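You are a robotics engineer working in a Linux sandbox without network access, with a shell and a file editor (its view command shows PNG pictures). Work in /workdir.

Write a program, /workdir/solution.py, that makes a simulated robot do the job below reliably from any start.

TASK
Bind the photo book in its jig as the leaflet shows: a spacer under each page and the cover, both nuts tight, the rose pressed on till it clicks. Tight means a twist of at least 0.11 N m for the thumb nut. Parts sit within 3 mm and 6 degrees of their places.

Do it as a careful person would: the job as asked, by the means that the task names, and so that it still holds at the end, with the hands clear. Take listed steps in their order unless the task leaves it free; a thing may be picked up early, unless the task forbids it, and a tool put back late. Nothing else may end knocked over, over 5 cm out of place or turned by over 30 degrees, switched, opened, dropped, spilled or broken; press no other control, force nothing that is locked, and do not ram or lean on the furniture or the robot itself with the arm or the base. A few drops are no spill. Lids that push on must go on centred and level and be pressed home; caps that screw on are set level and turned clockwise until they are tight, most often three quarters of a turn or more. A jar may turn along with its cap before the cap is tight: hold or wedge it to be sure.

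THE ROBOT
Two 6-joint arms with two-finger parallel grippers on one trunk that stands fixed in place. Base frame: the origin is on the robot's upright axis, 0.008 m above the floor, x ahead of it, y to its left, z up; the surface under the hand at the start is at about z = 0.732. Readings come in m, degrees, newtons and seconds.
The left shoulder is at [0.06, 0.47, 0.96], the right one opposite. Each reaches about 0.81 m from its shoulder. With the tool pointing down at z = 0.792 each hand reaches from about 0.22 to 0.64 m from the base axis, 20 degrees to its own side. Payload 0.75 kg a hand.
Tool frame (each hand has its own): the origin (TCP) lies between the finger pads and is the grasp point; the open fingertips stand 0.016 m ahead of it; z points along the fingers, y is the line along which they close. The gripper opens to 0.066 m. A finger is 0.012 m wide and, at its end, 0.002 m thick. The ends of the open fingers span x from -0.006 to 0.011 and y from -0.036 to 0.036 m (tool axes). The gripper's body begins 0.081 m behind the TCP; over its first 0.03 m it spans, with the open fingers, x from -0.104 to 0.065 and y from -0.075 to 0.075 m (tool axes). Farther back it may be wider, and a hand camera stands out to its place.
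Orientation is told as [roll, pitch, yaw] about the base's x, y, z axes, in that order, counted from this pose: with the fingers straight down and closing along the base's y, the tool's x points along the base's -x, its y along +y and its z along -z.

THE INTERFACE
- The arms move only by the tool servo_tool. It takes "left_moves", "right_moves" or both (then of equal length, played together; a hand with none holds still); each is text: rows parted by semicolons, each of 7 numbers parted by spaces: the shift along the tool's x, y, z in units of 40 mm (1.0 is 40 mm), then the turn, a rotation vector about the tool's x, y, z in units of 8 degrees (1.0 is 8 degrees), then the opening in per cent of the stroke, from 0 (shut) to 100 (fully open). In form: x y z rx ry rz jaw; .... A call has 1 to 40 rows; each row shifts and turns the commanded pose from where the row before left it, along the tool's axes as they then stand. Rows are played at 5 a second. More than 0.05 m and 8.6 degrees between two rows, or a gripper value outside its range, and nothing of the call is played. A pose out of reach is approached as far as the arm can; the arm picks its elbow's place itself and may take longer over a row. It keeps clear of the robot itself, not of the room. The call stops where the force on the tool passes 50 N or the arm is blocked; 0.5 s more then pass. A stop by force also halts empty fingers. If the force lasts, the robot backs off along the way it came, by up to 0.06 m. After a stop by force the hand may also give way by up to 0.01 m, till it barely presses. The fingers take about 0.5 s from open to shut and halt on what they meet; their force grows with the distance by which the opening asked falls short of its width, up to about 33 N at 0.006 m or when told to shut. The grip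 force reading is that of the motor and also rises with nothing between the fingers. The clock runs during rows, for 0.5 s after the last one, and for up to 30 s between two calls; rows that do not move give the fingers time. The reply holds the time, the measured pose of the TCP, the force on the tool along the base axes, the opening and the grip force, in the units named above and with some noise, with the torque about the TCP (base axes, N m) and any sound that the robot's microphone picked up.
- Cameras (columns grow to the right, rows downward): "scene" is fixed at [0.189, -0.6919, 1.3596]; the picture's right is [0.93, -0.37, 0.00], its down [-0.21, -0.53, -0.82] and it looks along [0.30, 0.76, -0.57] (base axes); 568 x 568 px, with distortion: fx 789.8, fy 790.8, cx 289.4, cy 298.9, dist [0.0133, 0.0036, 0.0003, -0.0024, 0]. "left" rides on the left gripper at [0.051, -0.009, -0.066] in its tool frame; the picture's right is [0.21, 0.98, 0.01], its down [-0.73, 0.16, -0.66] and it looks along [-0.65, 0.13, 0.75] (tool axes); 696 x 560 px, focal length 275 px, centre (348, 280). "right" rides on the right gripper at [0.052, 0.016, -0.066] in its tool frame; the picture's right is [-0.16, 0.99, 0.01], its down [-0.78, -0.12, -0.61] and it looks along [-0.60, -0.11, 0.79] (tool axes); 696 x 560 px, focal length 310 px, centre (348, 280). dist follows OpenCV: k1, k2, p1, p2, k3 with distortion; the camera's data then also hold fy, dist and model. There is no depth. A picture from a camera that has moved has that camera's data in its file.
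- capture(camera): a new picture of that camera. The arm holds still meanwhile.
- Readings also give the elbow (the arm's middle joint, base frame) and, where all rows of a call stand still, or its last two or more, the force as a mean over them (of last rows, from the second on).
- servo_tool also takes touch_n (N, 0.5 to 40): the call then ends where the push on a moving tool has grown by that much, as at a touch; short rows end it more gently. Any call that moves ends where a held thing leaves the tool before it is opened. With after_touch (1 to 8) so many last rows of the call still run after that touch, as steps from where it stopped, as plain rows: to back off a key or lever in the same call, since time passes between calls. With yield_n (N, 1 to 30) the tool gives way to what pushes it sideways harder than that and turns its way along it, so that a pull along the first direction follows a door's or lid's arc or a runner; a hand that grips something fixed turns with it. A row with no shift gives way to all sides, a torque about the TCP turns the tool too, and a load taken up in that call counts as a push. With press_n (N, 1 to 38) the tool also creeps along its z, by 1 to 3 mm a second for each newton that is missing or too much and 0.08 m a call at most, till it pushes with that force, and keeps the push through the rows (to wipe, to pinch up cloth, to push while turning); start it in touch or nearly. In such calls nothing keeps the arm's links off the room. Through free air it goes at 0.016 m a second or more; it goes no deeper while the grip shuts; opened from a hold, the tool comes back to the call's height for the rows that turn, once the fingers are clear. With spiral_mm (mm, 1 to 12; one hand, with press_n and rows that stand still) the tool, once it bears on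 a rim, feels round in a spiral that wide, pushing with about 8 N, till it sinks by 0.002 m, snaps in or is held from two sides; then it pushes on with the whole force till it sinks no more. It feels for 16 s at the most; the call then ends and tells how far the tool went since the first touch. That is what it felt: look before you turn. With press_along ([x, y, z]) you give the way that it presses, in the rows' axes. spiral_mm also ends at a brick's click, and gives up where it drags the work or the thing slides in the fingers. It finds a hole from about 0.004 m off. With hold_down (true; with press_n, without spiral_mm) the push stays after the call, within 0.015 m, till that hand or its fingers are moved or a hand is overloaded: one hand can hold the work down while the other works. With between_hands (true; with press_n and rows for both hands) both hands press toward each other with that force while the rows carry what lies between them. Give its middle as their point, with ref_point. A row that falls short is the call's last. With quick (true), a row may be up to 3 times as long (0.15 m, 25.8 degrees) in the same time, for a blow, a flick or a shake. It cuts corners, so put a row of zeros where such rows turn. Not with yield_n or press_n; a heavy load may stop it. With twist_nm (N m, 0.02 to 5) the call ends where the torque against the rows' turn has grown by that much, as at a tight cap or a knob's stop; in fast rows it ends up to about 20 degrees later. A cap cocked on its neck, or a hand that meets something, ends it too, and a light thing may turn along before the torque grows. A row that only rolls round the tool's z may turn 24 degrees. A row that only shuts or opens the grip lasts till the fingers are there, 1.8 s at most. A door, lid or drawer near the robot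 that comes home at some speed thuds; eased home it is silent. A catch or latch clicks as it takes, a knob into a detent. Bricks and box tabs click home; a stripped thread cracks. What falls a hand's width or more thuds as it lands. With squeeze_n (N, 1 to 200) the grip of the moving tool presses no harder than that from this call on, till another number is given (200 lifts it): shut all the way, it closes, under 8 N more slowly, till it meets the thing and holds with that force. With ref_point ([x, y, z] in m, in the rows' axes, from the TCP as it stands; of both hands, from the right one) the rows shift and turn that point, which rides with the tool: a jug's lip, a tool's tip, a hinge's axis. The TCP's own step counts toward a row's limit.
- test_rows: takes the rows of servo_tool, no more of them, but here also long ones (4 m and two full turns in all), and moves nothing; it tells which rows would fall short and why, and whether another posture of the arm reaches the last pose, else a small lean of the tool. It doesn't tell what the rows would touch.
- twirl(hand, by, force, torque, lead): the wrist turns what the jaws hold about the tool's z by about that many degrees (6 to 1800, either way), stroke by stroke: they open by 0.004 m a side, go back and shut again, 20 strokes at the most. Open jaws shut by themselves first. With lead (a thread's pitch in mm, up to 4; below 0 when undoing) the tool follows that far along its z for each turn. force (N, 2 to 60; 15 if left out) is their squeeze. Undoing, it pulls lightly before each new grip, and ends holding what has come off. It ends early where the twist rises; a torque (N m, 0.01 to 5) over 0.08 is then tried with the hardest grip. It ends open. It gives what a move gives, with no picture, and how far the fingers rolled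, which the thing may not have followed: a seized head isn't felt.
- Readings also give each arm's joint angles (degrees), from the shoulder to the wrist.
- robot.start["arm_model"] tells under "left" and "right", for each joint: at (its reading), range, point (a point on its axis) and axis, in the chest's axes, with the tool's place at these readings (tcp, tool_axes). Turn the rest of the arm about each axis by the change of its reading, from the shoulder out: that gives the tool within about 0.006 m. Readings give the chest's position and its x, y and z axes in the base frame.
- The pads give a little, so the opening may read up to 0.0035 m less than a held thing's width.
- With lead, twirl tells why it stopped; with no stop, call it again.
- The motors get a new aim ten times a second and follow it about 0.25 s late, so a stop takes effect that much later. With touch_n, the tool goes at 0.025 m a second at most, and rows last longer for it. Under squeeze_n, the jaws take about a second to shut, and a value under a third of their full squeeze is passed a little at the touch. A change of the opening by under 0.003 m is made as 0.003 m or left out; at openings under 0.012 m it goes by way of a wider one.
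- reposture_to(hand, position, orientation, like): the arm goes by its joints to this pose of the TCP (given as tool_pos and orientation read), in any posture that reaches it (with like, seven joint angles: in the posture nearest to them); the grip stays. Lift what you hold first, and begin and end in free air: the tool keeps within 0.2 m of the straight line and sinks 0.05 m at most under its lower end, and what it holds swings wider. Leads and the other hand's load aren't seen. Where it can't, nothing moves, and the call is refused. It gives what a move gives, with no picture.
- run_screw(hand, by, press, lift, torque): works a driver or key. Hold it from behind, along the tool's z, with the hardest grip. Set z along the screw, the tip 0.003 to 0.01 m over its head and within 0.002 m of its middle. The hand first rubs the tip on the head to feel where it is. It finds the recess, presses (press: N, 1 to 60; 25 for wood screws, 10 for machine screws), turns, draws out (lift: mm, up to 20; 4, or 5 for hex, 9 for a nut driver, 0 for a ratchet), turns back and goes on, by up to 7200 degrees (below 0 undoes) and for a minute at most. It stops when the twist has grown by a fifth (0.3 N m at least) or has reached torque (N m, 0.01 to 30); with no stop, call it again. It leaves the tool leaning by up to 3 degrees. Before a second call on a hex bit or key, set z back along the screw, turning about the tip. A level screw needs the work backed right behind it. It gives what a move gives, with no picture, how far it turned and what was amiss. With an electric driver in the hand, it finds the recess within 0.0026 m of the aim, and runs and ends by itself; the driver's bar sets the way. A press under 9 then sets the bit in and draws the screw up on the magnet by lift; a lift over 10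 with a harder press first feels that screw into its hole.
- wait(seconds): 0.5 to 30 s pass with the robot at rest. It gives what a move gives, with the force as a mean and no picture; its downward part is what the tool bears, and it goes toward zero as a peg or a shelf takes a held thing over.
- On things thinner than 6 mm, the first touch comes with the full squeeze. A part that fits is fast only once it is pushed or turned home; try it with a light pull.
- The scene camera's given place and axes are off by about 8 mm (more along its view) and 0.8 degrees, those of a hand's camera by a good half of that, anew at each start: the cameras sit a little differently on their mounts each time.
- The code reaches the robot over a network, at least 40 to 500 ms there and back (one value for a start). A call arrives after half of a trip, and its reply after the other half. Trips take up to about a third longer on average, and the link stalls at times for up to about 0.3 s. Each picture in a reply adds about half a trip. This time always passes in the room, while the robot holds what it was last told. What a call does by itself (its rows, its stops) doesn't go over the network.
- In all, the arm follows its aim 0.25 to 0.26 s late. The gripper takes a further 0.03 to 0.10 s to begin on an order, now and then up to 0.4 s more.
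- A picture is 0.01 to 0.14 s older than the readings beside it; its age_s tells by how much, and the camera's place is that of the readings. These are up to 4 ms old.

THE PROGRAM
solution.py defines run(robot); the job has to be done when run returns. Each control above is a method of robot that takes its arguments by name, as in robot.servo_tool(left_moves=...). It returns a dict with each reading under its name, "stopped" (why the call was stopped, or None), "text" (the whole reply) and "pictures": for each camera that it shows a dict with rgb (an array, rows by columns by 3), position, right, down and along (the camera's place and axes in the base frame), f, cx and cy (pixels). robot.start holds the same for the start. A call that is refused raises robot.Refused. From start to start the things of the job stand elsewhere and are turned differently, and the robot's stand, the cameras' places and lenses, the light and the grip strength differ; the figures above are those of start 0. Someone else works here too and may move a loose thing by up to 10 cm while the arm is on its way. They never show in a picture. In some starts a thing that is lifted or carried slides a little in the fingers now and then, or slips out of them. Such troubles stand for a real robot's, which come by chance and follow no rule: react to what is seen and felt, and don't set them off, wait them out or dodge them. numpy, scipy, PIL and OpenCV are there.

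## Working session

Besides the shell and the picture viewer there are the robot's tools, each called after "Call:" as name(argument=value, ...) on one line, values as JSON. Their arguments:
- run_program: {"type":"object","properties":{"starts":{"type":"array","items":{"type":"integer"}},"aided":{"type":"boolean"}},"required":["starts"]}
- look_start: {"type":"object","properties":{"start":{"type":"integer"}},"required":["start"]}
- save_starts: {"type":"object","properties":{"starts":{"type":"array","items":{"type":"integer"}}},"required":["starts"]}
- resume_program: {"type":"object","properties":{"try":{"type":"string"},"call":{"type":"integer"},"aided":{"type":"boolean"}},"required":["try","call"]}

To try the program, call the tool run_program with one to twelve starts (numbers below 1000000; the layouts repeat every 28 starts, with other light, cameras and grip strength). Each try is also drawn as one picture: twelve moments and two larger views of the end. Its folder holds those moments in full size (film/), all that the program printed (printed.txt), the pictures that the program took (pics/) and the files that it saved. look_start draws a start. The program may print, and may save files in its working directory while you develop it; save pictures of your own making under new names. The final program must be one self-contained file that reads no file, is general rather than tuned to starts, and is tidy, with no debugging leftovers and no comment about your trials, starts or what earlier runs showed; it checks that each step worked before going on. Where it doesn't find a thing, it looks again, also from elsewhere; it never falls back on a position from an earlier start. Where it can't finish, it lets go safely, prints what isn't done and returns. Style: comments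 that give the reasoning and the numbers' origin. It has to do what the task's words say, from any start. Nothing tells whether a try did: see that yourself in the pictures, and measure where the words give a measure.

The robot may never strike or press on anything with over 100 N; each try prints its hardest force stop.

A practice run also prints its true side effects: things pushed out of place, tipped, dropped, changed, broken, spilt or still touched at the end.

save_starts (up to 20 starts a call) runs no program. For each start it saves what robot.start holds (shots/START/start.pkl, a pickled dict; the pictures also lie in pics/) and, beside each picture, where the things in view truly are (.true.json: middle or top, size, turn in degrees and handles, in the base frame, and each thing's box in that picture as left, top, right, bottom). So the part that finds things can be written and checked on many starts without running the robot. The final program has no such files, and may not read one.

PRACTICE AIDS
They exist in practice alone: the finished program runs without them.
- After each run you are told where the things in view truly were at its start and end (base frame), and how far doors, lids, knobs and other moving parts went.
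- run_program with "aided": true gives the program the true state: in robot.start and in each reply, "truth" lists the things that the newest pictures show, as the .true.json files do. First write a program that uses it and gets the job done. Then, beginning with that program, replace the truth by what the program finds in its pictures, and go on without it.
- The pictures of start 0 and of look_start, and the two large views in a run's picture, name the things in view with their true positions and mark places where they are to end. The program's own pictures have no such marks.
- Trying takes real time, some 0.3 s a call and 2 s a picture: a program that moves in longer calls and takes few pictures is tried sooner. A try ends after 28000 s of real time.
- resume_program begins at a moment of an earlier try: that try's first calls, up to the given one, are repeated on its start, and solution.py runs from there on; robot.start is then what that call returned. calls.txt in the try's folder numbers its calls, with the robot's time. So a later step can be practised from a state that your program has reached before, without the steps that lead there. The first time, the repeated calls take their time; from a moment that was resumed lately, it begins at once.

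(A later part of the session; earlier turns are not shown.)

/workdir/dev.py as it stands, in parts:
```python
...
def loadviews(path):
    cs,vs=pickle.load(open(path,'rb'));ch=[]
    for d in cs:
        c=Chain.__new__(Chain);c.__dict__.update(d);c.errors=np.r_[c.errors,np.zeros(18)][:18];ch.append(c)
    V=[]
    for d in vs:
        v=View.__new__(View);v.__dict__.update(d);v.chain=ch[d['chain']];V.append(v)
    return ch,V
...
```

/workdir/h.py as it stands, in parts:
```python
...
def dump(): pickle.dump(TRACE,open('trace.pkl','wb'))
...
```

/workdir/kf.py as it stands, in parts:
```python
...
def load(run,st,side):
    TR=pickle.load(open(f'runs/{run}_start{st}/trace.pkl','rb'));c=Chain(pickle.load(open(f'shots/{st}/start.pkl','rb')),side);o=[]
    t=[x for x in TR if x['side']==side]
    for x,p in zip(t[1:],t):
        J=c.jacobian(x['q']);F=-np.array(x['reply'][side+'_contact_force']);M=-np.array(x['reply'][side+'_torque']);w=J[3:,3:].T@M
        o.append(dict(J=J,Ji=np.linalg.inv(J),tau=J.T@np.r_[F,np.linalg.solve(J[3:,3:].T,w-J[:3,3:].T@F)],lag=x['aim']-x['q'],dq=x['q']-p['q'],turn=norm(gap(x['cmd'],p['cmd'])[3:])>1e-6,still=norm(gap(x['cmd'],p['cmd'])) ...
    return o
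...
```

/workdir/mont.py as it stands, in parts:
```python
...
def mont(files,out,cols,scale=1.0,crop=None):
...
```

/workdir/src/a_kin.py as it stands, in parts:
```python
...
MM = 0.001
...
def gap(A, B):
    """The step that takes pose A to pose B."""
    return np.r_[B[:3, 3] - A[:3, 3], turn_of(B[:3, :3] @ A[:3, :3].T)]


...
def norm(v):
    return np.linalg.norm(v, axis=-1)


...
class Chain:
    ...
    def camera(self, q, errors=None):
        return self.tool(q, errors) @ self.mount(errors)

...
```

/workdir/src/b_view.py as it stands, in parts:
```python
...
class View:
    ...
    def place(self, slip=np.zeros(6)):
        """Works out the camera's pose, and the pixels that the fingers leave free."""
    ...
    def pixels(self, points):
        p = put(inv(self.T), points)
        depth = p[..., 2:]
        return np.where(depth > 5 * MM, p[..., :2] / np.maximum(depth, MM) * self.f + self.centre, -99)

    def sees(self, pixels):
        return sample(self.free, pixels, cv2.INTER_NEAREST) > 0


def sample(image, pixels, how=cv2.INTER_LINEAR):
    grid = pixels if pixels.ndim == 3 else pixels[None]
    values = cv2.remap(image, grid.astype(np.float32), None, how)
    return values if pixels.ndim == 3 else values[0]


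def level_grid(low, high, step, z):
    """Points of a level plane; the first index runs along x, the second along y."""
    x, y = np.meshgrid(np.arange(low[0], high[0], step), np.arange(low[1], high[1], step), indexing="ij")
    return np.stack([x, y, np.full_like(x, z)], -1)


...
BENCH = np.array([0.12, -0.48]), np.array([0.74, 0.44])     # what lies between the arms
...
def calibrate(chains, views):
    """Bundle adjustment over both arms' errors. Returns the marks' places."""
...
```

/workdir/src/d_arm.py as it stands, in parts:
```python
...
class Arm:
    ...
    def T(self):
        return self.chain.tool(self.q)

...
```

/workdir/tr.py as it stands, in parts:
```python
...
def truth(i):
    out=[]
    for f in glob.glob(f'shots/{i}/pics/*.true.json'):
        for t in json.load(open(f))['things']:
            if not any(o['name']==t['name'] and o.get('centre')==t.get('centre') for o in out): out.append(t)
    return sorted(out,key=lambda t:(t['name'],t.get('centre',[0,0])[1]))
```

```bash
cd /workdir && cat src/e_survey.py src/f_parts.py src/g_seek.py; echo ------; cat dev.py; echo -----; cat an12.py; echo ----; cat mkstate.py; echo ----; cat h.py
```

```text
# ------------------------------------------------------------------------------ survey

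# Looks for the calibration: the spot looked at (x, and y toward the arm's own side), the
# hand's yaw and tilt in degrees, and the camera's height. They turn every wrist joint widely,
# which tells the errors apart, and together they cover the bench.
LOOKS = [(0.42, 0.05, 20, 5, 0.32), (0.45, 0.18, -10, 10, 0.28), (0.45, 0.05, -50, 25, 0.20),
         (0.50, 0.10, -105, 25, 0.26), (0.36, 0.05, -90, 5, 0.18), (0.33, 0.20, 20, 25, 0.26),
         (0.42, 0.05, 50, 0, 0.18), (0.42, 0.15, 100, 25, 0.20), (0.35, 0.05, 150, 5, 0.20),
         (0.50, 0.15, 170, 25, 0.24)]


def park(arm):
    arm.swing(arm.posture(pose([0.3, 0.45 * arm.sign, 1.0], DOWN)))


def survey(arm):
    views = []
    for x, y, yaw, tilt, height in LOOKS:
        R = tool_axes(-arm.sign * yaw * DEG, tilt * DEG)
        sight = R @ [-0.3, 0, 1]
        p = [x, arm.sign * y, TABLE_GUESS + 0.01] + sight * height / sight[2] - R @ arm.chain.given_mount[:3, 3]
        p[0] = min(p[0], 0.47)          # short of the leaflet, wherever that stands
        inward = (arm.chain.shoulder - p) * [1, 1, 0]
        while room(arm.chain.reading(pose(p, R))) < 3 * DEG:
            p = p + 0.02 * inward
        arm.swing(arm.posture(pose(p, R)))
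        views.append(arm.look())
    park(arm)
    return views




# ------------------------------------------------------------------------------- parts

# The kit's nominal sizes in mm, measured from close pictures; its true scale is fitted.
# A flat part's frame lies in its top face, x along its length, y toward its holes.
HOLE_X, HOLE_Y, POST_TOP = 36, 20, 44.2
PEG_Y = -8.05
SIDES = (1, -1)
BOARD = (0, 0, 55, 29, -3, 0, 0)
PHOTO_FRAME = [(0, -10, 45, 15, 0, 4, 0)] + [(21.7 * s, -10, 19.05, 10.9, 4.05, 4.05, 1) for s in SIDES]
HOLES = [(HOLE_X * s, HOLE_Y, 2.9, 0, 0, 0) for s in SIDES]
POSTS = [(HOLE_X * s, HOLE_Y, r, low, top, 0) for s in SIDES for r, low, top in ((2.5, 0, 41), (1.5, POST_TOP, POST_TOP))]
SHAPES = {
    "page": Shape([BOARD] + PHOTO_FRAME, HOLES),
    "back": Shape([BOARD] + PHOTO_FRAME, POSTS),
    "cover": Shape([BOARD] + [(33.1 * s, -9.35, 15.4, 13.8, 0, 0, -1) for s in SIDES]
                   + [(x * s, -9.4, 6.35, 11.8, 0, 0, 1) for s in SIDES for x in (25.95, 40.2)], HOLES),
    "spacer": Shape([(0, 0, 55, 8, -4, 0, -1)], [(HOLE_X * s, 0, 3, 0, 0, 0) for s in SIDES]),
    "nut": Shape([], [(0, 0, 9.5, -12, 0, 0), (0, 0, 2.55, 0, 0, 0)]),
    "rose": Shape([], [(0, 0, 8.85, -16, -8.5, 0), (0, 0, 11, -2, -2, 0)]),
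}


# ----------------------------------------------------------------------------- seeking

def edge_field(rgb, usable, blur):
    """Each pixel's edge as a complex number: twice the normal's angle, and a length that
    nears 1 for any clear edge. Exposure and colour cast then hardly matter, and prints
    such as dots cancel out along a line."""
    image = np.sqrt(rgb.astype(np.float32) + 10)
    slope = cv2.Sobel(image, -1, 1, 0) + 1j * cv2.Sobel(image, -1, 0, 1)
    field = (slope ** 2).sum(-1) / ((abs(slope) ** 2).sum(-1) + 10) * cv2.erode(usable, np.ones((3, 3)))
    return cv2.GaussianBlur(np.dstack([field.real, field.imag]).astype(np.float32), (0, 0), blur)


def sightings(views, shape, scale, z, turns):
    """Level poses at height z where one picture by itself shows the shape, the best first."""
    size, step, found = 256, 2 * MM, []
    rows, stencils = shape.rows[(shape.rows[:, 10] >= 0) & (shape.rows[:, 2] < 5)], []
    for turn in turns:
        points, out = rows[:, :3] @ rz(turn).T * scale * MM / step, rows[:, 6:9] @ rz(turn).T
        stencil = np.zeros((size, size), np.complex64)
        np.add.at(stencil, tuple(points[:, :2].round().astype(int).T), (out[:, 1] + 1j * out[:, 0]) ** 2 / len(rows))
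        stencils.append(np.conj(fft.fft2(stencil)))
    stencils = np.array(stencils)
    for view in views:
        low = view.T[:2, 3] - size * step / 2
        grid = level_grid(low, low + (size - 0.5) * step, step, z)
        pixels = view.pixels(grid)
        smooth = cv2.GaussianBlur(view.rgb, (0, 0), 0.35 * step * view.f / (view.T[2, 3] - z))
        field = edge_field(sample(smooth, pixels), view.sees(pixels).astype(np.uint8), 0.6)
        match = fft.ifft2(fft.fft2(field[..., 0] + 1j * field[..., 1]) * stencils).real
        best = match.max(0) * np.all((grid[..., :2] > BENCH[0]) & (grid[..., :2] < BENCH[1]), -1)
        for i, j in np.argwhere((best == ndimage.maximum_filter(best, 9)) & (best > 0.25)):
            found.append((best[i, j], view.T[:3, 3], pose(grid[i, j], rz(turns[match[:, i, j].argmax()]))))
    return sorted(found, key=lambda f: -f[0])


def settle(views, shape, T, scale, spread, ray):
    """Random search near T for the pose that suits all pictures; a Fit can finish from there.

    spread is along and about the part's axes; ray is a further doubt, along a line of sight.
    """
    dice = np.random.default_rng(0)
    steps = dice.normal(size=(400, 6)) * spread
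    steps[:, :3] += dice.normal(size=(400, 1)) * (ray @ T[:3, :3])
    outlines = [shape.edges(put(inv(T), v.T[:3, 3]) / MM)[::1 + len(shape.rows) // 80] for v in views]
    for _ in range(9):
        R = T[:3, :3] @ Rotation.from_rotvec(steps[:, 3:]).as_matrix()
        score = np.zeros(len(steps))
        for view, rows in zip(views, outlines):
            at, ahead = (view.pixels((rows[:, :3] + d) @ R.swapaxes(1, 2) * scale * MM + put(T, steps[:, None, :3]))
                         for d in (0, rows[:, 3:6]))
            normal = (ahead - at) @ [1j, -1]
            score += ((sample(view.field, at) @ [1, -1j]) * normal ** 2).real.__truediv__(abs(normal) ** 2 + 1e-9).mean(1)
        best = steps[np.argsort(-score)[:25]]
        steps = np.r_[best, dice.multivariate_normal(np.zeros(6), 0.6 * np.cov(best.T), 175, check_valid="ignore") + np.tile(best, (7, 1))]
    return T @ pose(best[0, :3], rot(best[0, 3:]))


def nearest(views, T, count=8):
    """The pictures that show a place best."""
    showing = [v for v in views if v.sees(v.pixels(T[None, :3, 3]))[0]]
    return sorted(showing, key=lambda v: norm(v.T[:3, 3] - T[:3, 3]))[:count]
------
import glob,pickle,time,sys,os,json
for _f in sorted(glob.glob('/workdir/src/*.py')): exec(compile(open(_f).read(),_f,'exec'))
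from mont import mont
np.set_printoptions(suppress=True,linewidth=200,precision=2)
def show(e): return f'dq {e[:6]/DEG} m {e[6:9]/MM} {e[9:12]/DEG} sag {e[12:15]/DEG} sh {e[15:]/MM}'
def load5():
    st=pickle.load(open('shots/0/start.pkl','rb'));ch={s:Chain(st,s) for s in('right','left')}
    A=pickle.load(open('runs/005_start0/log.pkl','rb'))
    return ch,[View(ch[l[1]],l[3]['pictures'][l[1]],l[2][l[1]+'_opening']) for l in A if l[0]=='cap'],[l[1] for l in A if l[0]=='other']
def flat(v,T,lo,hi,res=.125*MM,z=0,grid=10,gamma=1):
    g=level_grid(np.array(lo)*MM,np.array(hi)*MM,res,z*MM).transpose(1,0,2)
    o=np.ascontiguousarray((255*(sample(v.rgb,v.pixels(put(T,g)),cv2.INTER_CUBIC)[...,::-1]/255)**gamma).astype(np.uint8))
    if grid:
        for x in range(-200,200,grid):
            for y in range(-200,200,grid):
                p=(int(round((x-lo[0])*MM/res)),int(round((y-lo[1])*MM/res)));cv2.drawMarker(o,p,(255,0,0) if x*y else (0,0,255),0,7)
    return o
def plot(series,out,w=1100,h=170):
    ims=[]
    for name,Y,rng in series:
        im=np.full((h,w,3),255,np.uint8);Y=np.array(Y).reshape(len(Y),-1)
        cv2.line(im,(0,h//2),(w,h//2),(200,200,200));cv2.line(im,(0,0),(w,0),(0,0,0))
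        for k in range(Y.shape[1]):
            p=np.c_[np.linspace(5,w-5,len(Y)),h/2-Y[:,k]/rng*h/2].astype(np.int32);col=[(0,0,255),(0,160,0),(255,0,0),(0,0,0),(200,0,200),(0,180,180)][k]
            cv2.polylines(im,[p],False,col,1,cv2.LINE_AA)
            for x in p: cv2.circle(im,tuple(int(i) for i in x),2,col,-1)
        cv2.putText(im,f'{name} +-{rng}',(5,15),0,.5,(0,0,0));ims.append(im)
    cv2.imwrite(out,np.vstack(ims))
def loadviews(path):
    cs,vs=pickle.load(open(path,'rb'));ch=[]
    for d in cs:
        c=Chain.__new__(Chain);c.__dict__.update(d);c.errors=np.r_[c.errors,np.zeros(18)][:18];ch.append(c)
    V=[]
    for d in vs:
        v=View.__new__(View);v.__dict__.update(d);v.chain=ch[d['chain']];V.append(v)
    return ch,V
def crops(V,p,half=.08,size=300,n=10,draw=None):
    o=[]
    p=np.array(p,float)
    for v in sorted([v for v in V if v.sees(v.pixels(p[None]))[0]],key=lambda v:norm(v.T[:3,3]-p))[:n]:
        c=v.pixels(p);r=half*v.f/put(inv(v.T),p)[2];s=size/2/r
        M=np.array([[s,0,size/2-s*c[0]],[0,s,size/2-s*c[1]]]);im=cv2.warpAffine(v.rgb[...,::-1],M,(size,size),flags=cv2.INTER_CUBIC)
        for P in (draw or []):
            for x in v.pixels(P)@M[:,:2].T+M[:,2]: cv2.circle(im,tuple((x*8).round().astype(int).tolist()),6,(0,255,0),-1,cv2.LINE_AA,3)
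        o.append(im)
    return o
-----
from dev import *
from tr import truth
def lines(p):
    A=np.array([p[0],p[3],p[4]]);B=np.array([p[1],p[3],p[4]]);C=np.array([p[1],p[2],p[4]])
    return [(A,A+np.array([p[5],p[6],-1])*25),(A,B),(C,C+np.array([p[7],p[8],-1])*20)]
class FS:
    def __init__(s,p,op):
        r=[]
        for sd in(1,-1):
            for (a,b),out in zip(lines(p),([-1,0,0],[0,0,1],[0,1,0])):
                m=np.array([1,sd,1])
                for t in np.linspace(.15,.85,10): r.append([*((a+(b-a)*t+[0,op/2/MM,0])*m),*((b-a)/norm(b-a)*m),*(np.array(out)*m),-1,0])
        s.rows=np.array(r)
    def edges(s,e): return s.rows
P=np.array([-1.965, 7.768, 2.611, 0.126, 17.133, -0.383, 0.113, 0.199, 0.442])
if __name__=='__main__':
  for i in (1,2,3,5,8,13):
    ch,V=loadviews(f'runs/012_start{i}/views.pkl');t=time.time()
    try: X=calibrate(ch,V)
    except Trouble as e: print(i,e);continue
    print(i,len(X),'%.1fs'%(time.time()-t),[round(v.f) for v in (V[0],V[-1])])
    for c in ch: print('  ',show(c.errors))
    h,e=np.histogram(X[:,2]/MM,np.arange(700,790,1));k=np.argsort(-h)[:5];print('  z',e[k],h[k],[ (t['centre'][2],t['size'][2]) for t in truth(i) if t['name']=='thumb nut'])
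    for vs in (V[:10],V[10:]):
        o=[]
        for v in vs:
            fr=v.free.copy();v.free[:]=1
            f=Fit([v],FS(P,v.opening),v.tool,1,[.003]*3+[1e-4]*4,(3,2,1,.7));o.append(np.r_[put(inv(v.tool),f.T[:3,3])/MM,f.quality]);v.free=fr
        print('  finger',np.median(o,0),np.std(o,0))
    pickle.dump(([c.__dict__ for c in ch],[dict(v.__dict__,chain=ch.index(v.chain)) for v in V]),open(f'runs/012_start{i}/cal.pkl','wb'));np.save(f'runs/012_start{i}/X.npy',X)
----
from dev import *
from tr import truth
for i in map(int,sys.argv[1:]):
  ch,V=loadviews(f'runs/012_start{i}/cal.pkl');tr=truth(i);table=[t for t in tr if t['name']=='thumb nut'][0]['foot_top_z'][0]
  for v in V: v.place(gap(v.chain.camera(v.q),v.T))
  P=[];SC=[]
  for k,z,turns,N in (('page',12,np.arange(0,360,4),5),('cover',12,np.arange(0,360,4),1),('spacer',12,np.arange(0,180,3),5),('nut',12,[0],3)):
    got=[]
    for sc,eye,T in sightings(V,SHAPES[k],.97,table+z*MM,np.array(turns)*DEG)[:80]:
        ray=(T[:3,3]-eye)/norm(T[:3,3]-eye)
        if any(norm(np.cross(g[:3,3]-eye,ray))<.015 for g in got): continue
        vs=nearest(V,T)
        if len(vs)<2: continue
        sp=np.array([3*MM,2*MM,2*MM,(30 if k=='spacer' else 3)*DEG,4*DEG,2*DEG])
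        T2=settle(vs,SHAPES[k],T,.97,sp,ray*7*MM);f=Fit(vs,SHAPES[k],T2,.97,[.005]*3+[.1]*3+[.03],(2,1.5,1,.7))
        b=min(tr,key=lambda t:norm(t['centre']-f.T[:3,3]));kk=k
        if k=='nut' and b['name']=='rose button' and norm(b['centre']-f.T[:3,3])<.015: kk='rose'
        elif f.quality<.8: continue
        if k=='page': SC.append(f.scale);kk='back' if f.T[2,3]<table+.008 else k
        got.append(f.T);P.append((kk,f.T));print(len(P)-1,kk,f.T[:3,3]/MM,heading(f.T)/DEG)
        if len(got)==N: break
  pickle.dump(([c.errors for c in ch],P,np.mean(SC)),open(f'state{i}.pkl','wb'))
----

import pickle
np.set_printoptions(suppress=True,linewidth=200,precision=2)
U=np.array([MM]*3+[DEG]*3)
LOG=open('log.txt','w')
def log(*a): print(*a,file=LOG,flush=True)
NSNAP=[0]
def snap(v,name,things=(),scale=1):
    im=cv2.resize(v.rgb[...,::-1],None,fx=1.5,fy=1.5,interpolation=cv2.INTER_CUBIC)
    for sh,T in things:
        r=sh.edges(put(inv(T),v.T[:3,3])/MM/scale);px=v.pixels(put(T,r[:,:3]*MM*scale))
        for x in (px[v.sees(px)]+.5)*1.5-.5: cv2.circle(im,tuple((x*8).round().astype(int).tolist()),7,(0,255,0),-1,cv2.LINE_AA,3)
    cv2.putText(im,f'{NSNAP[0]} {name}',(5,25),0,.9,(0,0,255),2)
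    cv2.imwrite(f's{NSNAP[0]:03d}.jpg',im);pickle.dump((dict(v.__dict__,chain=v.chain.__dict__,field=None),name,[T for _,T in things]),open(f's{NSNAP[0]:03d}.pkl','wb'));NSNAP[0]+=1
def setup(robot,i):
    E,P,SC=pickle.load(open(f'/workdir/state{i}.pkl','rb'))
    arms=[Arm(robot,'right'),Arm(robot,'left')]
    for a,e in zip(arms,E): a.chain.errors=e
    return arms,P,SC
TIPS=np.array([[-1.7,0,16.2],[8.1,0,16.2]])*MM
def grip_pose(along,flip,tilt,depth):
    R=tool_axes(flip,tilt);c=TIPS@R.T;w=.5-.42*np.clip(tilt/(20*DEG),-1,1);m=c[0]*(1-w)+c[1]*w
    return pose([along-m[0],-m[1],-depth-c[:,2].min()],R)
def jaw(a,w,**k):
    a.jaw=w;a.play([a.command],**k)
def descend(a,T,stops=(10,5,2,0)):
    for h in stops:
        a.nudge(raised(T,h*MM));log('   nudge',h,gap(raised(T,h*MM),a.T)/U)
def state(a): r=a.reply;return 'op %.1f gf %.1f F %s M %s'%(a.opening/MM,r[a.side+'_grip_force'],r[a.side+'_contact_force'],r[a.side+'_torque'])
TRACE=[]
_play=Arm.play
def play(self,poses,**k):
    try: _play(self,poses,**k)
    finally:
        TRACE.append(dict(side=self.side,cmd=self.command.copy(),aim=self.aim,q=self.q.copy(),n=len(poses),x=self.slack.x.copy(),reply={a:b for a,b in self.reply.items() if a not in('pictures','truth')}))
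        if len(TRACE)%10==0: dump()
def dump(): pickle.dump(TRACE,open('trace.pkl','wb'))
Arm.play=play
```

```bash
cd /workdir && cat e6.py; echo ----; cat e7.py; echo ----; cat e5.py; echo ---; cat tr.py; cat sm.py; cat mont.py; ls runs runs/018_start0; cat runs/014_start2/log.txt | head -70
```

```text
def flatjob(arms,kind,T,book,z,SC,squeeze):
    sh=SHAPES[kind];W={'spacer':16,'page':58,'cover':58}[kind]*MM*SC;th={'spacer':4}.get(kind,3)*MM*SC
    goals=[book@pose([0,20*MM*SC,z*MM*SC],rz(a)) for a in(0,np.pi)] if kind=='spacer' else [book@pose([0,0,z*MM*SC])]
    best=None
    for a in arms:
      for goal in goals:
        for flip in(0,np.pi):
          for tilt in range(-30,36,5):
            for u in (0,):
                G=grip_pose(u*MM,flip,tilt*DEG,th+.3*MM)
                r=min(room(a.chain.reading(raised(X@G,h))) for X in(T,goal) for h in(0,.07))
                sc=min(r/DEG,8)-abs(tilt-25)/10
                if best is None or sc>best[0]: best=sc,a,goal,G,(flip,tilt,u,r/DEG)
    sc,a,goal,G,info=best;log(kind,a.side,info)
    if info[-1]<0: return
    o=arms[a is arms[0]]
    if o.T[2,3]<.97: park(o)
    a.jaw=min(W+14*MM,STROKE);a.swing(a.posture(raised(T@G,.07)));a.glide(raised(T@G,.02));v=a.look()
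    f=Fit([v],sh,T,SC,[.002]*3+[.02]*3+[1e-4],(2,1.5,1,.7));log(' look',gap(T,f.T)/U,f.quality);T=f.T;snap(v,'pre',[(sh,T)],SC)
    descend(a,T@G);jaw(a,0,squeeze_n=squeeze);log(' shut',state(a),gap(T@G,a.T)/U);a.play([a.command]*2);log(' shut',state(a))
    H=inv(a.T)@T;up=raised(a.T,book[2,3]+.062-T[2,3]);a.glide(up);v=a.look()
    f=Fit([v],sh,v.tool@H,SC,[.002]*3+[.05]*3+[1e-4],(3,2,1.5,1,.7));log(' inhand',gap(v.tool@H,f.T)/U,f.quality,state(a));H=inv(v.tool)@f.T;snap(v,'held',[(sh,f.T)],SC)
    top=raised(goal,book[2,3]+POST_TOP*MM*SC+th-goal[2,3])
    a.swing(a.posture(nudged(raised(top,.02),np.r_[-book[:3,1]*.03,0,0,0])@inv(H)));v=a.look()
    f=Fit([v],sh,v.tool@H,SC,[.002]*3+[.05]*3+[1e-4],(2,1.5,1,.7));log(' inhand',gap(v.tool@H,f.T)/U,f.quality);H=inv(v.tool)@f.T
    fb=Fit([v],SHAPES['back'],book,SC,[.002]*2+[.0005]+[.002]*2+[.02,1e-4],(2,1.5,1,.7));log(' book',gap(book,fb.T)/U,fb.quality);snap(v,'front',[(sh,f.T),(SHAPES['back'],fb.T)],SC)
    if z<5: top=fb.T@inv(book)@top;goal=fb.T@inv(book)@goal;book[:]=fb.T
    a.glide(raised(top,.014)@inv(H));descend(a,top@inv(H),(8,4,1.5))
    v=a.look();snap(v,'above',[(sh,v.tool@H),(SHAPES['back'],book)],SC)
    for h in(-1.5,-1.5,-4,-8): a.nudge(raised(top,h*MM)@inv(H),False);log('   in',h,gap(raised(top,h*MM),a.T@H)/U,state(a))
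    v=a.look();f=Fit([v],sh,v.tool@H,SC,[.002]*3+[.05]*3+[1e-4],(3,2,1.5,1,.7));log(' inhand',gap(v.tool@H,f.T)/U,f.quality);snap(v,'in',[(sh,f.T),(SHAPES['back'],book)],SC)
    d=(top[2,3]-goal[2,3])/MM-8
    for h in np.linspace(d,0.5,int(d/7)+2)[1:]: a.nudge(raised(goal,h*MM)@inv(H),False);log('   down',round(h,1),gap(raised(goal,h*MM),a.T@H)/U,state(a))
    v=a.look();f=Fit([v],sh,v.tool@H,SC,[.002]*3+[.05]*3+[1e-4],(3,2,1.5,1,.7));log(' inhand',gap(v.tool@H,f.T)/U,f.quality);snap(v,'down',[(sh,f.T),(SHAPES['back'],book)],SC)
    jaw(a,W+5*MM);log(' open',state(a));a.glide(raised(a.T,.02));a.jaw=STROKE;a.glide(raised(a.T,.04));v=a.look()
    f=Fit([v],sh,goal,SC,[.002]*3+[.05]*3+[1e-4],(3,2,1.5,1,.7));log(' placed',gap(goal,f.T)/U,f.quality);snap(v,'placed',[(sh,f.T)],SC)
def run(robot):
    arms,P,SC=setup(robot,2)
    for a in arms:
        park(a)
        for y,t in((40,10),(-40,20),(0,0)): a.swing(a.posture(pose([.33+y/1000,a.sign*.3,.95+t/500],tool_axes(y*DEG,t*DEG))))
        park(a)
    book=levelled([T for k,T in P if k=='back'][0]);S=[T for k,T in P if k=='spacer'];G=[T for k,T in P if k=='page']
    flatjob(arms,'spacer',S[1],book,4,SC,200)
    flatjob(arms,'page',G[1],book,7,SC,200)
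    flatjob(arms,'spacer',S[4],book,11,SC,15)
    flatjob(arms,'page',G[2],book,14,SC,15)
    print(arms[1].reply['text'])
----
def run(robot):
    arms=[Arm(robot,'right'),Arm(robot,'left')]
    for a in arms: park(a)
    for a in arms[::-1]:
        for k in range(10):
            T=pose([.51,a.sign*.04,.83],tool_axes(a.sign*90*DEG,25*DEG))
            a.swing(a.posture(nudged(T,np.r_[-.1,0.05*a.sign,.02,0,0,-a.sign])));a.swing(a.posture(nudged(T,np.r_[-.03,0,.02,0,0,0])));a.glide(raised(T,.014));log(a.side,k,gap(raised(T,.014),a.T)/U)
            descend(a,T,(8,4,2,2,2,2,2,2,2,2,-2))
        park(a)
    dump()
----
import pickle
def run(robot):
    arms=[Arm(robot,'right'),Arm(robot,'left')];park(arms[1]);V=survey(arms[0])+survey(arms[1])
    pickle.dump(([a.chain.__dict__ for a in arms],[dict(v.__dict__,field=None,chain=int(v.chain is arms[1].chain)) for v in V]),open('views.pkl','wb'))
---
import json,pickle,glob
def truth(i):
    out=[]
    for f in glob.glob(f'shots/{i}/pics/*.true.json'):
        for t in json.load(open(f))['things']:
            if not any(o['name']==t['name'] and o.get('centre')==t.get('centre') for o in out): out.append(t)
    return sorted(out,key=lambda t:(t['name'],t.get('centre',[0,0])[1]))
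import sys,glob
from mont import mont
f=sorted(glob.glob(glob.glob(f'runs/{sys.argv[1]}*')[0]+'/s*.jpg'));sel=eval('f['+sys.argv[2]+']') if ':' in sys.argv[2] else [f[int(i)] for i in sys.argv[2].split(',')]
c=int(sys.argv[3]) if len(sys.argv)>3 else 4
mont(sel,'v/a.png',c,min(1,1.75/c));print(len(f))
import cv2,numpy as np,sys
def mont(files,out,cols,scale=1.0,crop=None):
    ims=[]
    for f in files:
        im=cv2.imread(f) if isinstance(f,str) else f
        if crop: im=im[crop[1]:crop[3],crop[0]:crop[2]]
        if scale!=1: im=cv2.resize(im,None,fx=scale,fy=scale,interpolation=cv2.INTER_CUBIC if scale>1 else cv2.INTER_AREA)
        ims.append(im)
    h=max(i.shape[0] for i in ims);w=max(i.shape[1] for i in ims)
    rows=(len(ims)+cols-1)//cols
    o=np.zeros((rows*h,cols*w,3),np.uint8)
    for k,im in enumerate(ims):
        o[k//cols*h:k//cols*h+im.shape[0],k%cols*w:k%cols*w+im.shape[1]]=im
    cv2.imwrite(out,o)
runs:
003_start0
004_start0
005_start0
006_start0
007_start0
008_start0
009_start0
010_start0
011_start0
011_start1
012_start1
012_start13
012_start2
012_start3
012_start5
012_start8
014_start2
015_start2
015_start5
016_start2
017_start2
017_start7
018_start0
018_start10
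018_start11
018_start12
018_start14
018_start15
018_start16
018_start17
018_start4
018_start6
018_start7
018_start9

runs/018_start0:
calls.txt
film
film.png
pics
printed.txt
solution.py
views.pkl
spacer left (3.141592653589793, 25, 0, np.float64(8.015814120874943))
 look [0.2  0.12 0.24 0.21 0.93 0.07] 0.9808906171203002
   nudge 10 [-0.    0.58 -2.05  0.15 -1.31  0.03]
   nudge 5 [ 0.53 -0.62 -0.91  0.27 -0.91  0.07]
   nudge 2 [-0.16 -0.24 -0.3   0.37 -0.72 -0.07]
   nudge 0 [ 1.14 -1.51  1.29  0.17 -0.91 -0.19]
 shut op 14.3 gf 33.5 F [-12.0, 11.4, 5.9] M [0.09, 0.03, -0.06] [ 0.77 -2.32  1.32 -0.11 -0.79 -0.26]
 shut op 14.4 gf 32.8 F [-12.5, 11.8, 6.0] M [0.1, 0.01, -0.05]
 inhand [-0.08 -2.31 -0.51  0.54 -0.77 -0.59] 0.9262045772324716 op 14.4 gf 32.8 F [0.5, -1.1, -7.9] M [-0.21, -0.31, 0.04]
 inhand [-0.02  0.01  0.01  0.03 -0.19 -0.03] 0.9223875233874578
 book [ 0.09  0.3   0.   -0.03 -0.02  0.03] 0.5521252211454049
   nudge 8 [-0.52  0.12 -0.57  0.17 -0.29 -0.22]
   nudge 4 [-0.7   0.22 -2.27  0.39 -0.11 -0.1 ]
   nudge 1.5 [-1.   -0.08  0.22  0.39 -0.1   0.01]
   in -1.5 [-0.82  0.32 -0.42  0.49  0.08 -0.07] op 14.4 gf 32.6 F [-16.1, 11.5, 2.3] M [-0.08, -0.29, 0.11]
   in -1.5 [-0.55 -1.08 -1.92  0.39 -0.11 -0.08] op 14.4 gf 32.5 F [2.2, -0.3, 3.7] M [0.27, 0.22, -0.17]
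   in -4 [-0.06 -0.68  0.68  0.39 -0.11 -0.09] op 14.4 gf 33.1 F [1.2, -1.3, 2.2] M [0.04, -0.25, 0.05]
   in -8 [-0.75  0.44 -0.82  0.59  0.25 -0.24] op 14.4 gf 33.2 F [-12.2, 9.2, 3.4] M [0.28, 0.19, -0.16]
 inhand [-0.08  0.02 -0.   -0.07  0.27  0.  ] 0.8919165467831245
   down 28.1 [-0.74  0.69 -1.53  0.7   0.43 -0.1 ] op 14.4 gf 33.5 F [-14.1, 11.9, 3.5] M [0.28, 0.25, -0.16]
   down 21.2 [ 1.31 -0.86  0.21  0.19 -0.3  -0.23] op 14.4 gf 33.2 F [2.3, -1.3, 4.2] M [0.27, 0.21, -0.15]
   down 14.3 [ 0.85 -0.6  -1.13  0.5   0.05 -0.19] op 14.4 gf 33.1 F [-16.4, 11.9, 3.4] M [-0.05, -0.18, 0.04]
   down 7.4 [ 0.93 -0.2  -0.23  0.3  -0.31 -0.08] op 14.4 gf 33.2 F [3.3, -3.0, 4.3] M [0.27, 0.22, -0.12]
   down 0.5 [ 0.45  0.2   0.27  0.31 -0.13  0.05] op 14.4 gf 33.1 F [-6.3, 4.9, 6.7] M [0.35, 0.24, -0.17]
 inhand [ 0.1  -0.01  1.01  0.28  0.55  0.31] 0.7227671620874098
 open op 20.4 gf 0.2 F [-3.8, 3.2, 4.5] M [0.19, 0.06, -0.08]
 placed [-0.27  0.55  1.02 -2.29  0.41  0.61] 0.8369250348100924
page left (3.141592653589793, 25, 0, np.float64(12.099985569109444))
 look [ 0.49  0.14 -0.01 -0.03  0.18  0.  ] 0.9283714022676587
   nudge 10 [-0.76 -1.64 -0.19 -0.31 -0.17 -0.22]
   nudge 5 [-0.82 -1.12 -1.01 -0.21 -0.22 -0.2 ]
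   nudge 2 [-0.69 -1.3  -1.12 -0.2  -0.22 -0.19]
   nudge 0 [-1.28 -0.82 -0.51 -0.21 -0.02 -0.17]
 shut op 55.1 gf 32.8 F [-3.3, 1.3, 4.5] M [-0.02, -0.03, 0.01] [-1.18 -0.71 -0.51 -0.21 -0.02 -0.07]
 shut op 55.1 gf 32.9 F [-2.4, 1.2, 4.0] M [0.01, 0.01, 0.04]
 inhand [-0.69  0.31  0.04 -0.08 -0.17  0.16] 0.931988427558166 op 55.1 gf 32.7 F [6.7, -2.0, -6.5] M [-0.1, 0.08, 0.02]
 inhand [ 0.01  0.03  0.01 -0.09 -0.03  0.04] 0.8946980764170688
 book [-0.65 -0.15  0.11  0.   -0.03  0.15] 0.4464549501128507
   nudge 8 [-0.03 -0.76 -1.79  0.36  0.13  0.1 ]
   nudge 4 [ 0.7  -1.04  1.79  0.16 -0.13  0.23]
   nudge 1.5 [ 1.44 -0.8   0.67  0.05 -0.5   0.13]
   in -1.5 [ 1.3  -0.88  1.06  0.05 -0.6   0.08] op 55.1 gf 32.4 F [0.8, -1.1, 5.5] M [0.29, 0.22, -0.17]
   in -1.5 [ 0.95 -0.7   0.97  0.06 -0.32  0.25] op 55.1 gf 33.2 F [-4.3, 1.7, 0.0] M [-0.26, -0.46, 0.1]
   in -4 [ 1.55 -1.    3.28  0.05 -0.42  0.09] op 55.1 gf 33.2 F [-13.6, 10.7, 5.4] M [0.1, 0.02, -0.07]
   in -8 [ 5.11 -1.58  7.14 -0.76 -1.03  0.52] op 55.1 gf 32.7 F [9.4, -6.5, 10.1] M [0.27, 0.04, -0.03]
 inhand [-0.02  0.    0.04  0.32 -0.1   0.01] 0.9015429224625077
   down 25.0 [ 7.58 -1.69 13.26 -1.07 -1.56  0.8 ] op 55.1 gf 33.3 F [2.5, 0.0, 13.0] M [0.18, 0.19, -0.04]
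   down 18.9 [10.23 -1.9  19.29 -1.39 -2.1   0.87] op 55.1 gf 32.9 F [-3.7, 5.9, 17.0] M [0.2, 0.02, -0.12]
   down 12.7 [12.67 -1.95 22.06 -1.86 -2.09  1.6 ] op 55.1 gf 33.0 F [-5.7, 6.1, 16.4] M [0.0, 0.0, 0.0]
   down 6.6 [13.95 -2.16 27.49 -2.06 -2.26  1.8 ] op 55.1 gf 32.6 F [-4.2, 5.1, 22.9] M [0.11, 0.22, -0.01]
   down 0.5 [14.27 -2.39 33.15 -2.25 -2.17  1.97] op 55.1 gf 33.2 F [-13.1, 14.5, 28.8] M [0.06, 0.24, -0.07]
 inhand [-0.15  0.3   0.91 -2.74 -1.97  0.28] 0.9224660452145435
 open op 61.1 gf 0.0 F [1.2, -0.7, 3.8] M [0.07, 0.39, -0.06]
 placed [ 0.64  0.15  1.15 -0.84  1.77 -0.38] 0.2585840079977311
spacer left (0, 25, 0, np.float64(8.797395174947228))
 look [-0.59  2.15 -0.25  0.33  0.44  0.07] 0.9621827915536678
   nudge 10 [ 1.61  2.18 -3.28 -0.14 -0.56 -0.25]
   nudge 5 [-0.09  0.88 -1.57  0.23 -0.5  -0.38]
   nudge 2 [ 0.18  0.1  -0.05 -0.22 -0.56 -0.28]
   nudge 0 [ 0.7  -0.18  1.34 -0.24 -0.66 -0.38]
 shut op 14.9 gf 12.7 F [-0.7, 1.0, 4.8] M [0.2, -0.09, 0.07] [ 1.99  0.74  1.44 -0.07 -0.78 -0.4 ]
 shut op 14.9 gf 12.3 F [-0.7, -0.4, 4.6] M [0.19, 0.0, 0.09]
 inhand [ 0.26  0.88 -0.1  -0.16 -0.27  0.03] 0.9481882846553352 op 14.9 gf 12.7 F [0.2, 0.7, -8.7] M [-0.3, -0.14, -0.19]
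 inhand [-0.07  0.1   0.13 -0.37  0.14 -0.  ] 0.9444812444355204
 book [ 0.51 -0.16  0.06 -0.    0.02 -0.48] 0.15422385936352087
   nudge 8 [ 1.24 -0.32  0.01 -0.15 -0.37  0.66]
   nudge 4 [ 0.49 -0.13 -0.67 -0.26 -0.38  0.29]
   nudge 1.5 [ 0.2   0.37  0.13 -0.16 -0.29  0.35]
   in -1.5 [ 1.09  0.02  1.05 -0.36 -0.56  0.4 ] op 14.9 gf 12.1 F [0.7, -0.4, 5.7] M [0.19, 0.23, -0.15]
   in -1.5 [ 0.29  0.41  0.97 -0.26 -0.2   0.32] op 14.9 gf 12.7 F [-16.5, 12.9, 2.8] M [-0.3, -0.22, 0.15]
```

```bash
cd /workdir && mkdir -p cal && cat > cal18.py <<'E'
from dev import *
for i in map(int,sys.argv[1:]):
    p=(glob.glob(f'runs/012_start{i}/views.pkl')+glob.glob(f'runs/018_start{i}/views.pkl'))[0]
    ch,V=loadviews(p);t=time.time()
    try: X=calibrate(ch,V)
    except Trouble as e: print(i,e);continue
    print(i,len(X),'%.1fs'%(time.time()-t),[round(v.f) for v in (V[0],V[-1])],flush=True)
    pickle.dump(([c.__dict__ for c in ch],[dict(v.__dict__,chain=ch.index(v.chain),field=None) for v in V]),open(f'cal/{i}.pkl','wb'));np.save(f'cal/X{i}.npy',X)
E
export OMP_NUM_THREADS=1; (python cal18.py 0 1 2 3 4 5 6 7 8 & python cal18.py 9 10 11 12 13 14 15 16 17; wait); df -h . | tail -1
```

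```text
0 4395 9.4s [310, 275]
9 3763 9.8s [278, 274]
1 3958 9.9s [302, 285]
10 4597 10.0s [312, 252]
2 3414 9.6s [251, 291]
11 3406 9.9s [253, 290]
3 3790 10.5s [317, 277]
12 3709 10.7s [280, 274]
4 3850 10.7s [279, 279]
13 2549 10.3s [316, 305]
5 4069 10.9s [252, 304]
14 5303 11.1s [269, 256]
6 5032 11.0s [293, 255]
15 4092 10.8s [288, 261]
7 2745 10.8s [273, 288]
16 4679 10.7s [316, 316]
17 4923 10.5s [272, 280]
8 5154 11.0s [261, 264]
/dev/vda        252G  3.5G   78G   5% /
```

View /workdir/start0/pics/000_scene.png

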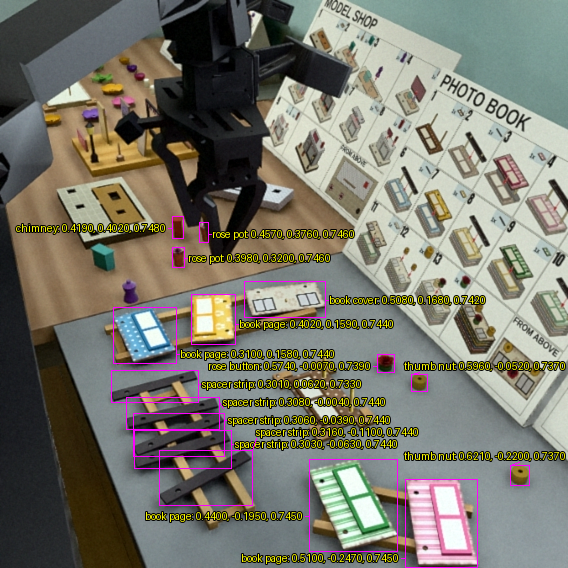

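```bash
cd /workdir && cat >> dev.py <<'E'
def cal(i):
    ch,V=loadviews(f'cal/{i}.pkl')
    for v in V: v.place(gap(v.chain.camera(v.q),v.T))
    return ch,V,np.load(f'cal/X{i}.npy')
E
cat > t.py <<'E'
from dev import *
from tr import truth
ims=[]
for i in range(18):
    ch,V,X=cal(i);tr=truth(i);table=[t for t in tr if t['name']=='thumb nut'][0]['foot_top_z'][0]
    g=level_grid(*BENCH,1.5*MM,table+.005);acc=0;W=0
    for v in V:
        px=v.pixels(g);s=v.T[:3,3]-g;w=v.sees(px)*(s[...,2]/norm(s))**30+1e-30
        acc=acc+sample(v.rgb,px)*w[...,None];W=W+w
    im=np.ascontiguousarray((acc/W[...,None]).astype(np.uint8)[::-1,::-1,::-1]);cv2.putText(im,str(i),(5,25),0,.9,(0,0,255),2);ims.append(im)
mont(ims[:9],'v/a.png',3);mont(ims[9:],'v/b.png',3)
E
python t.py
```

```text
(no output)
```

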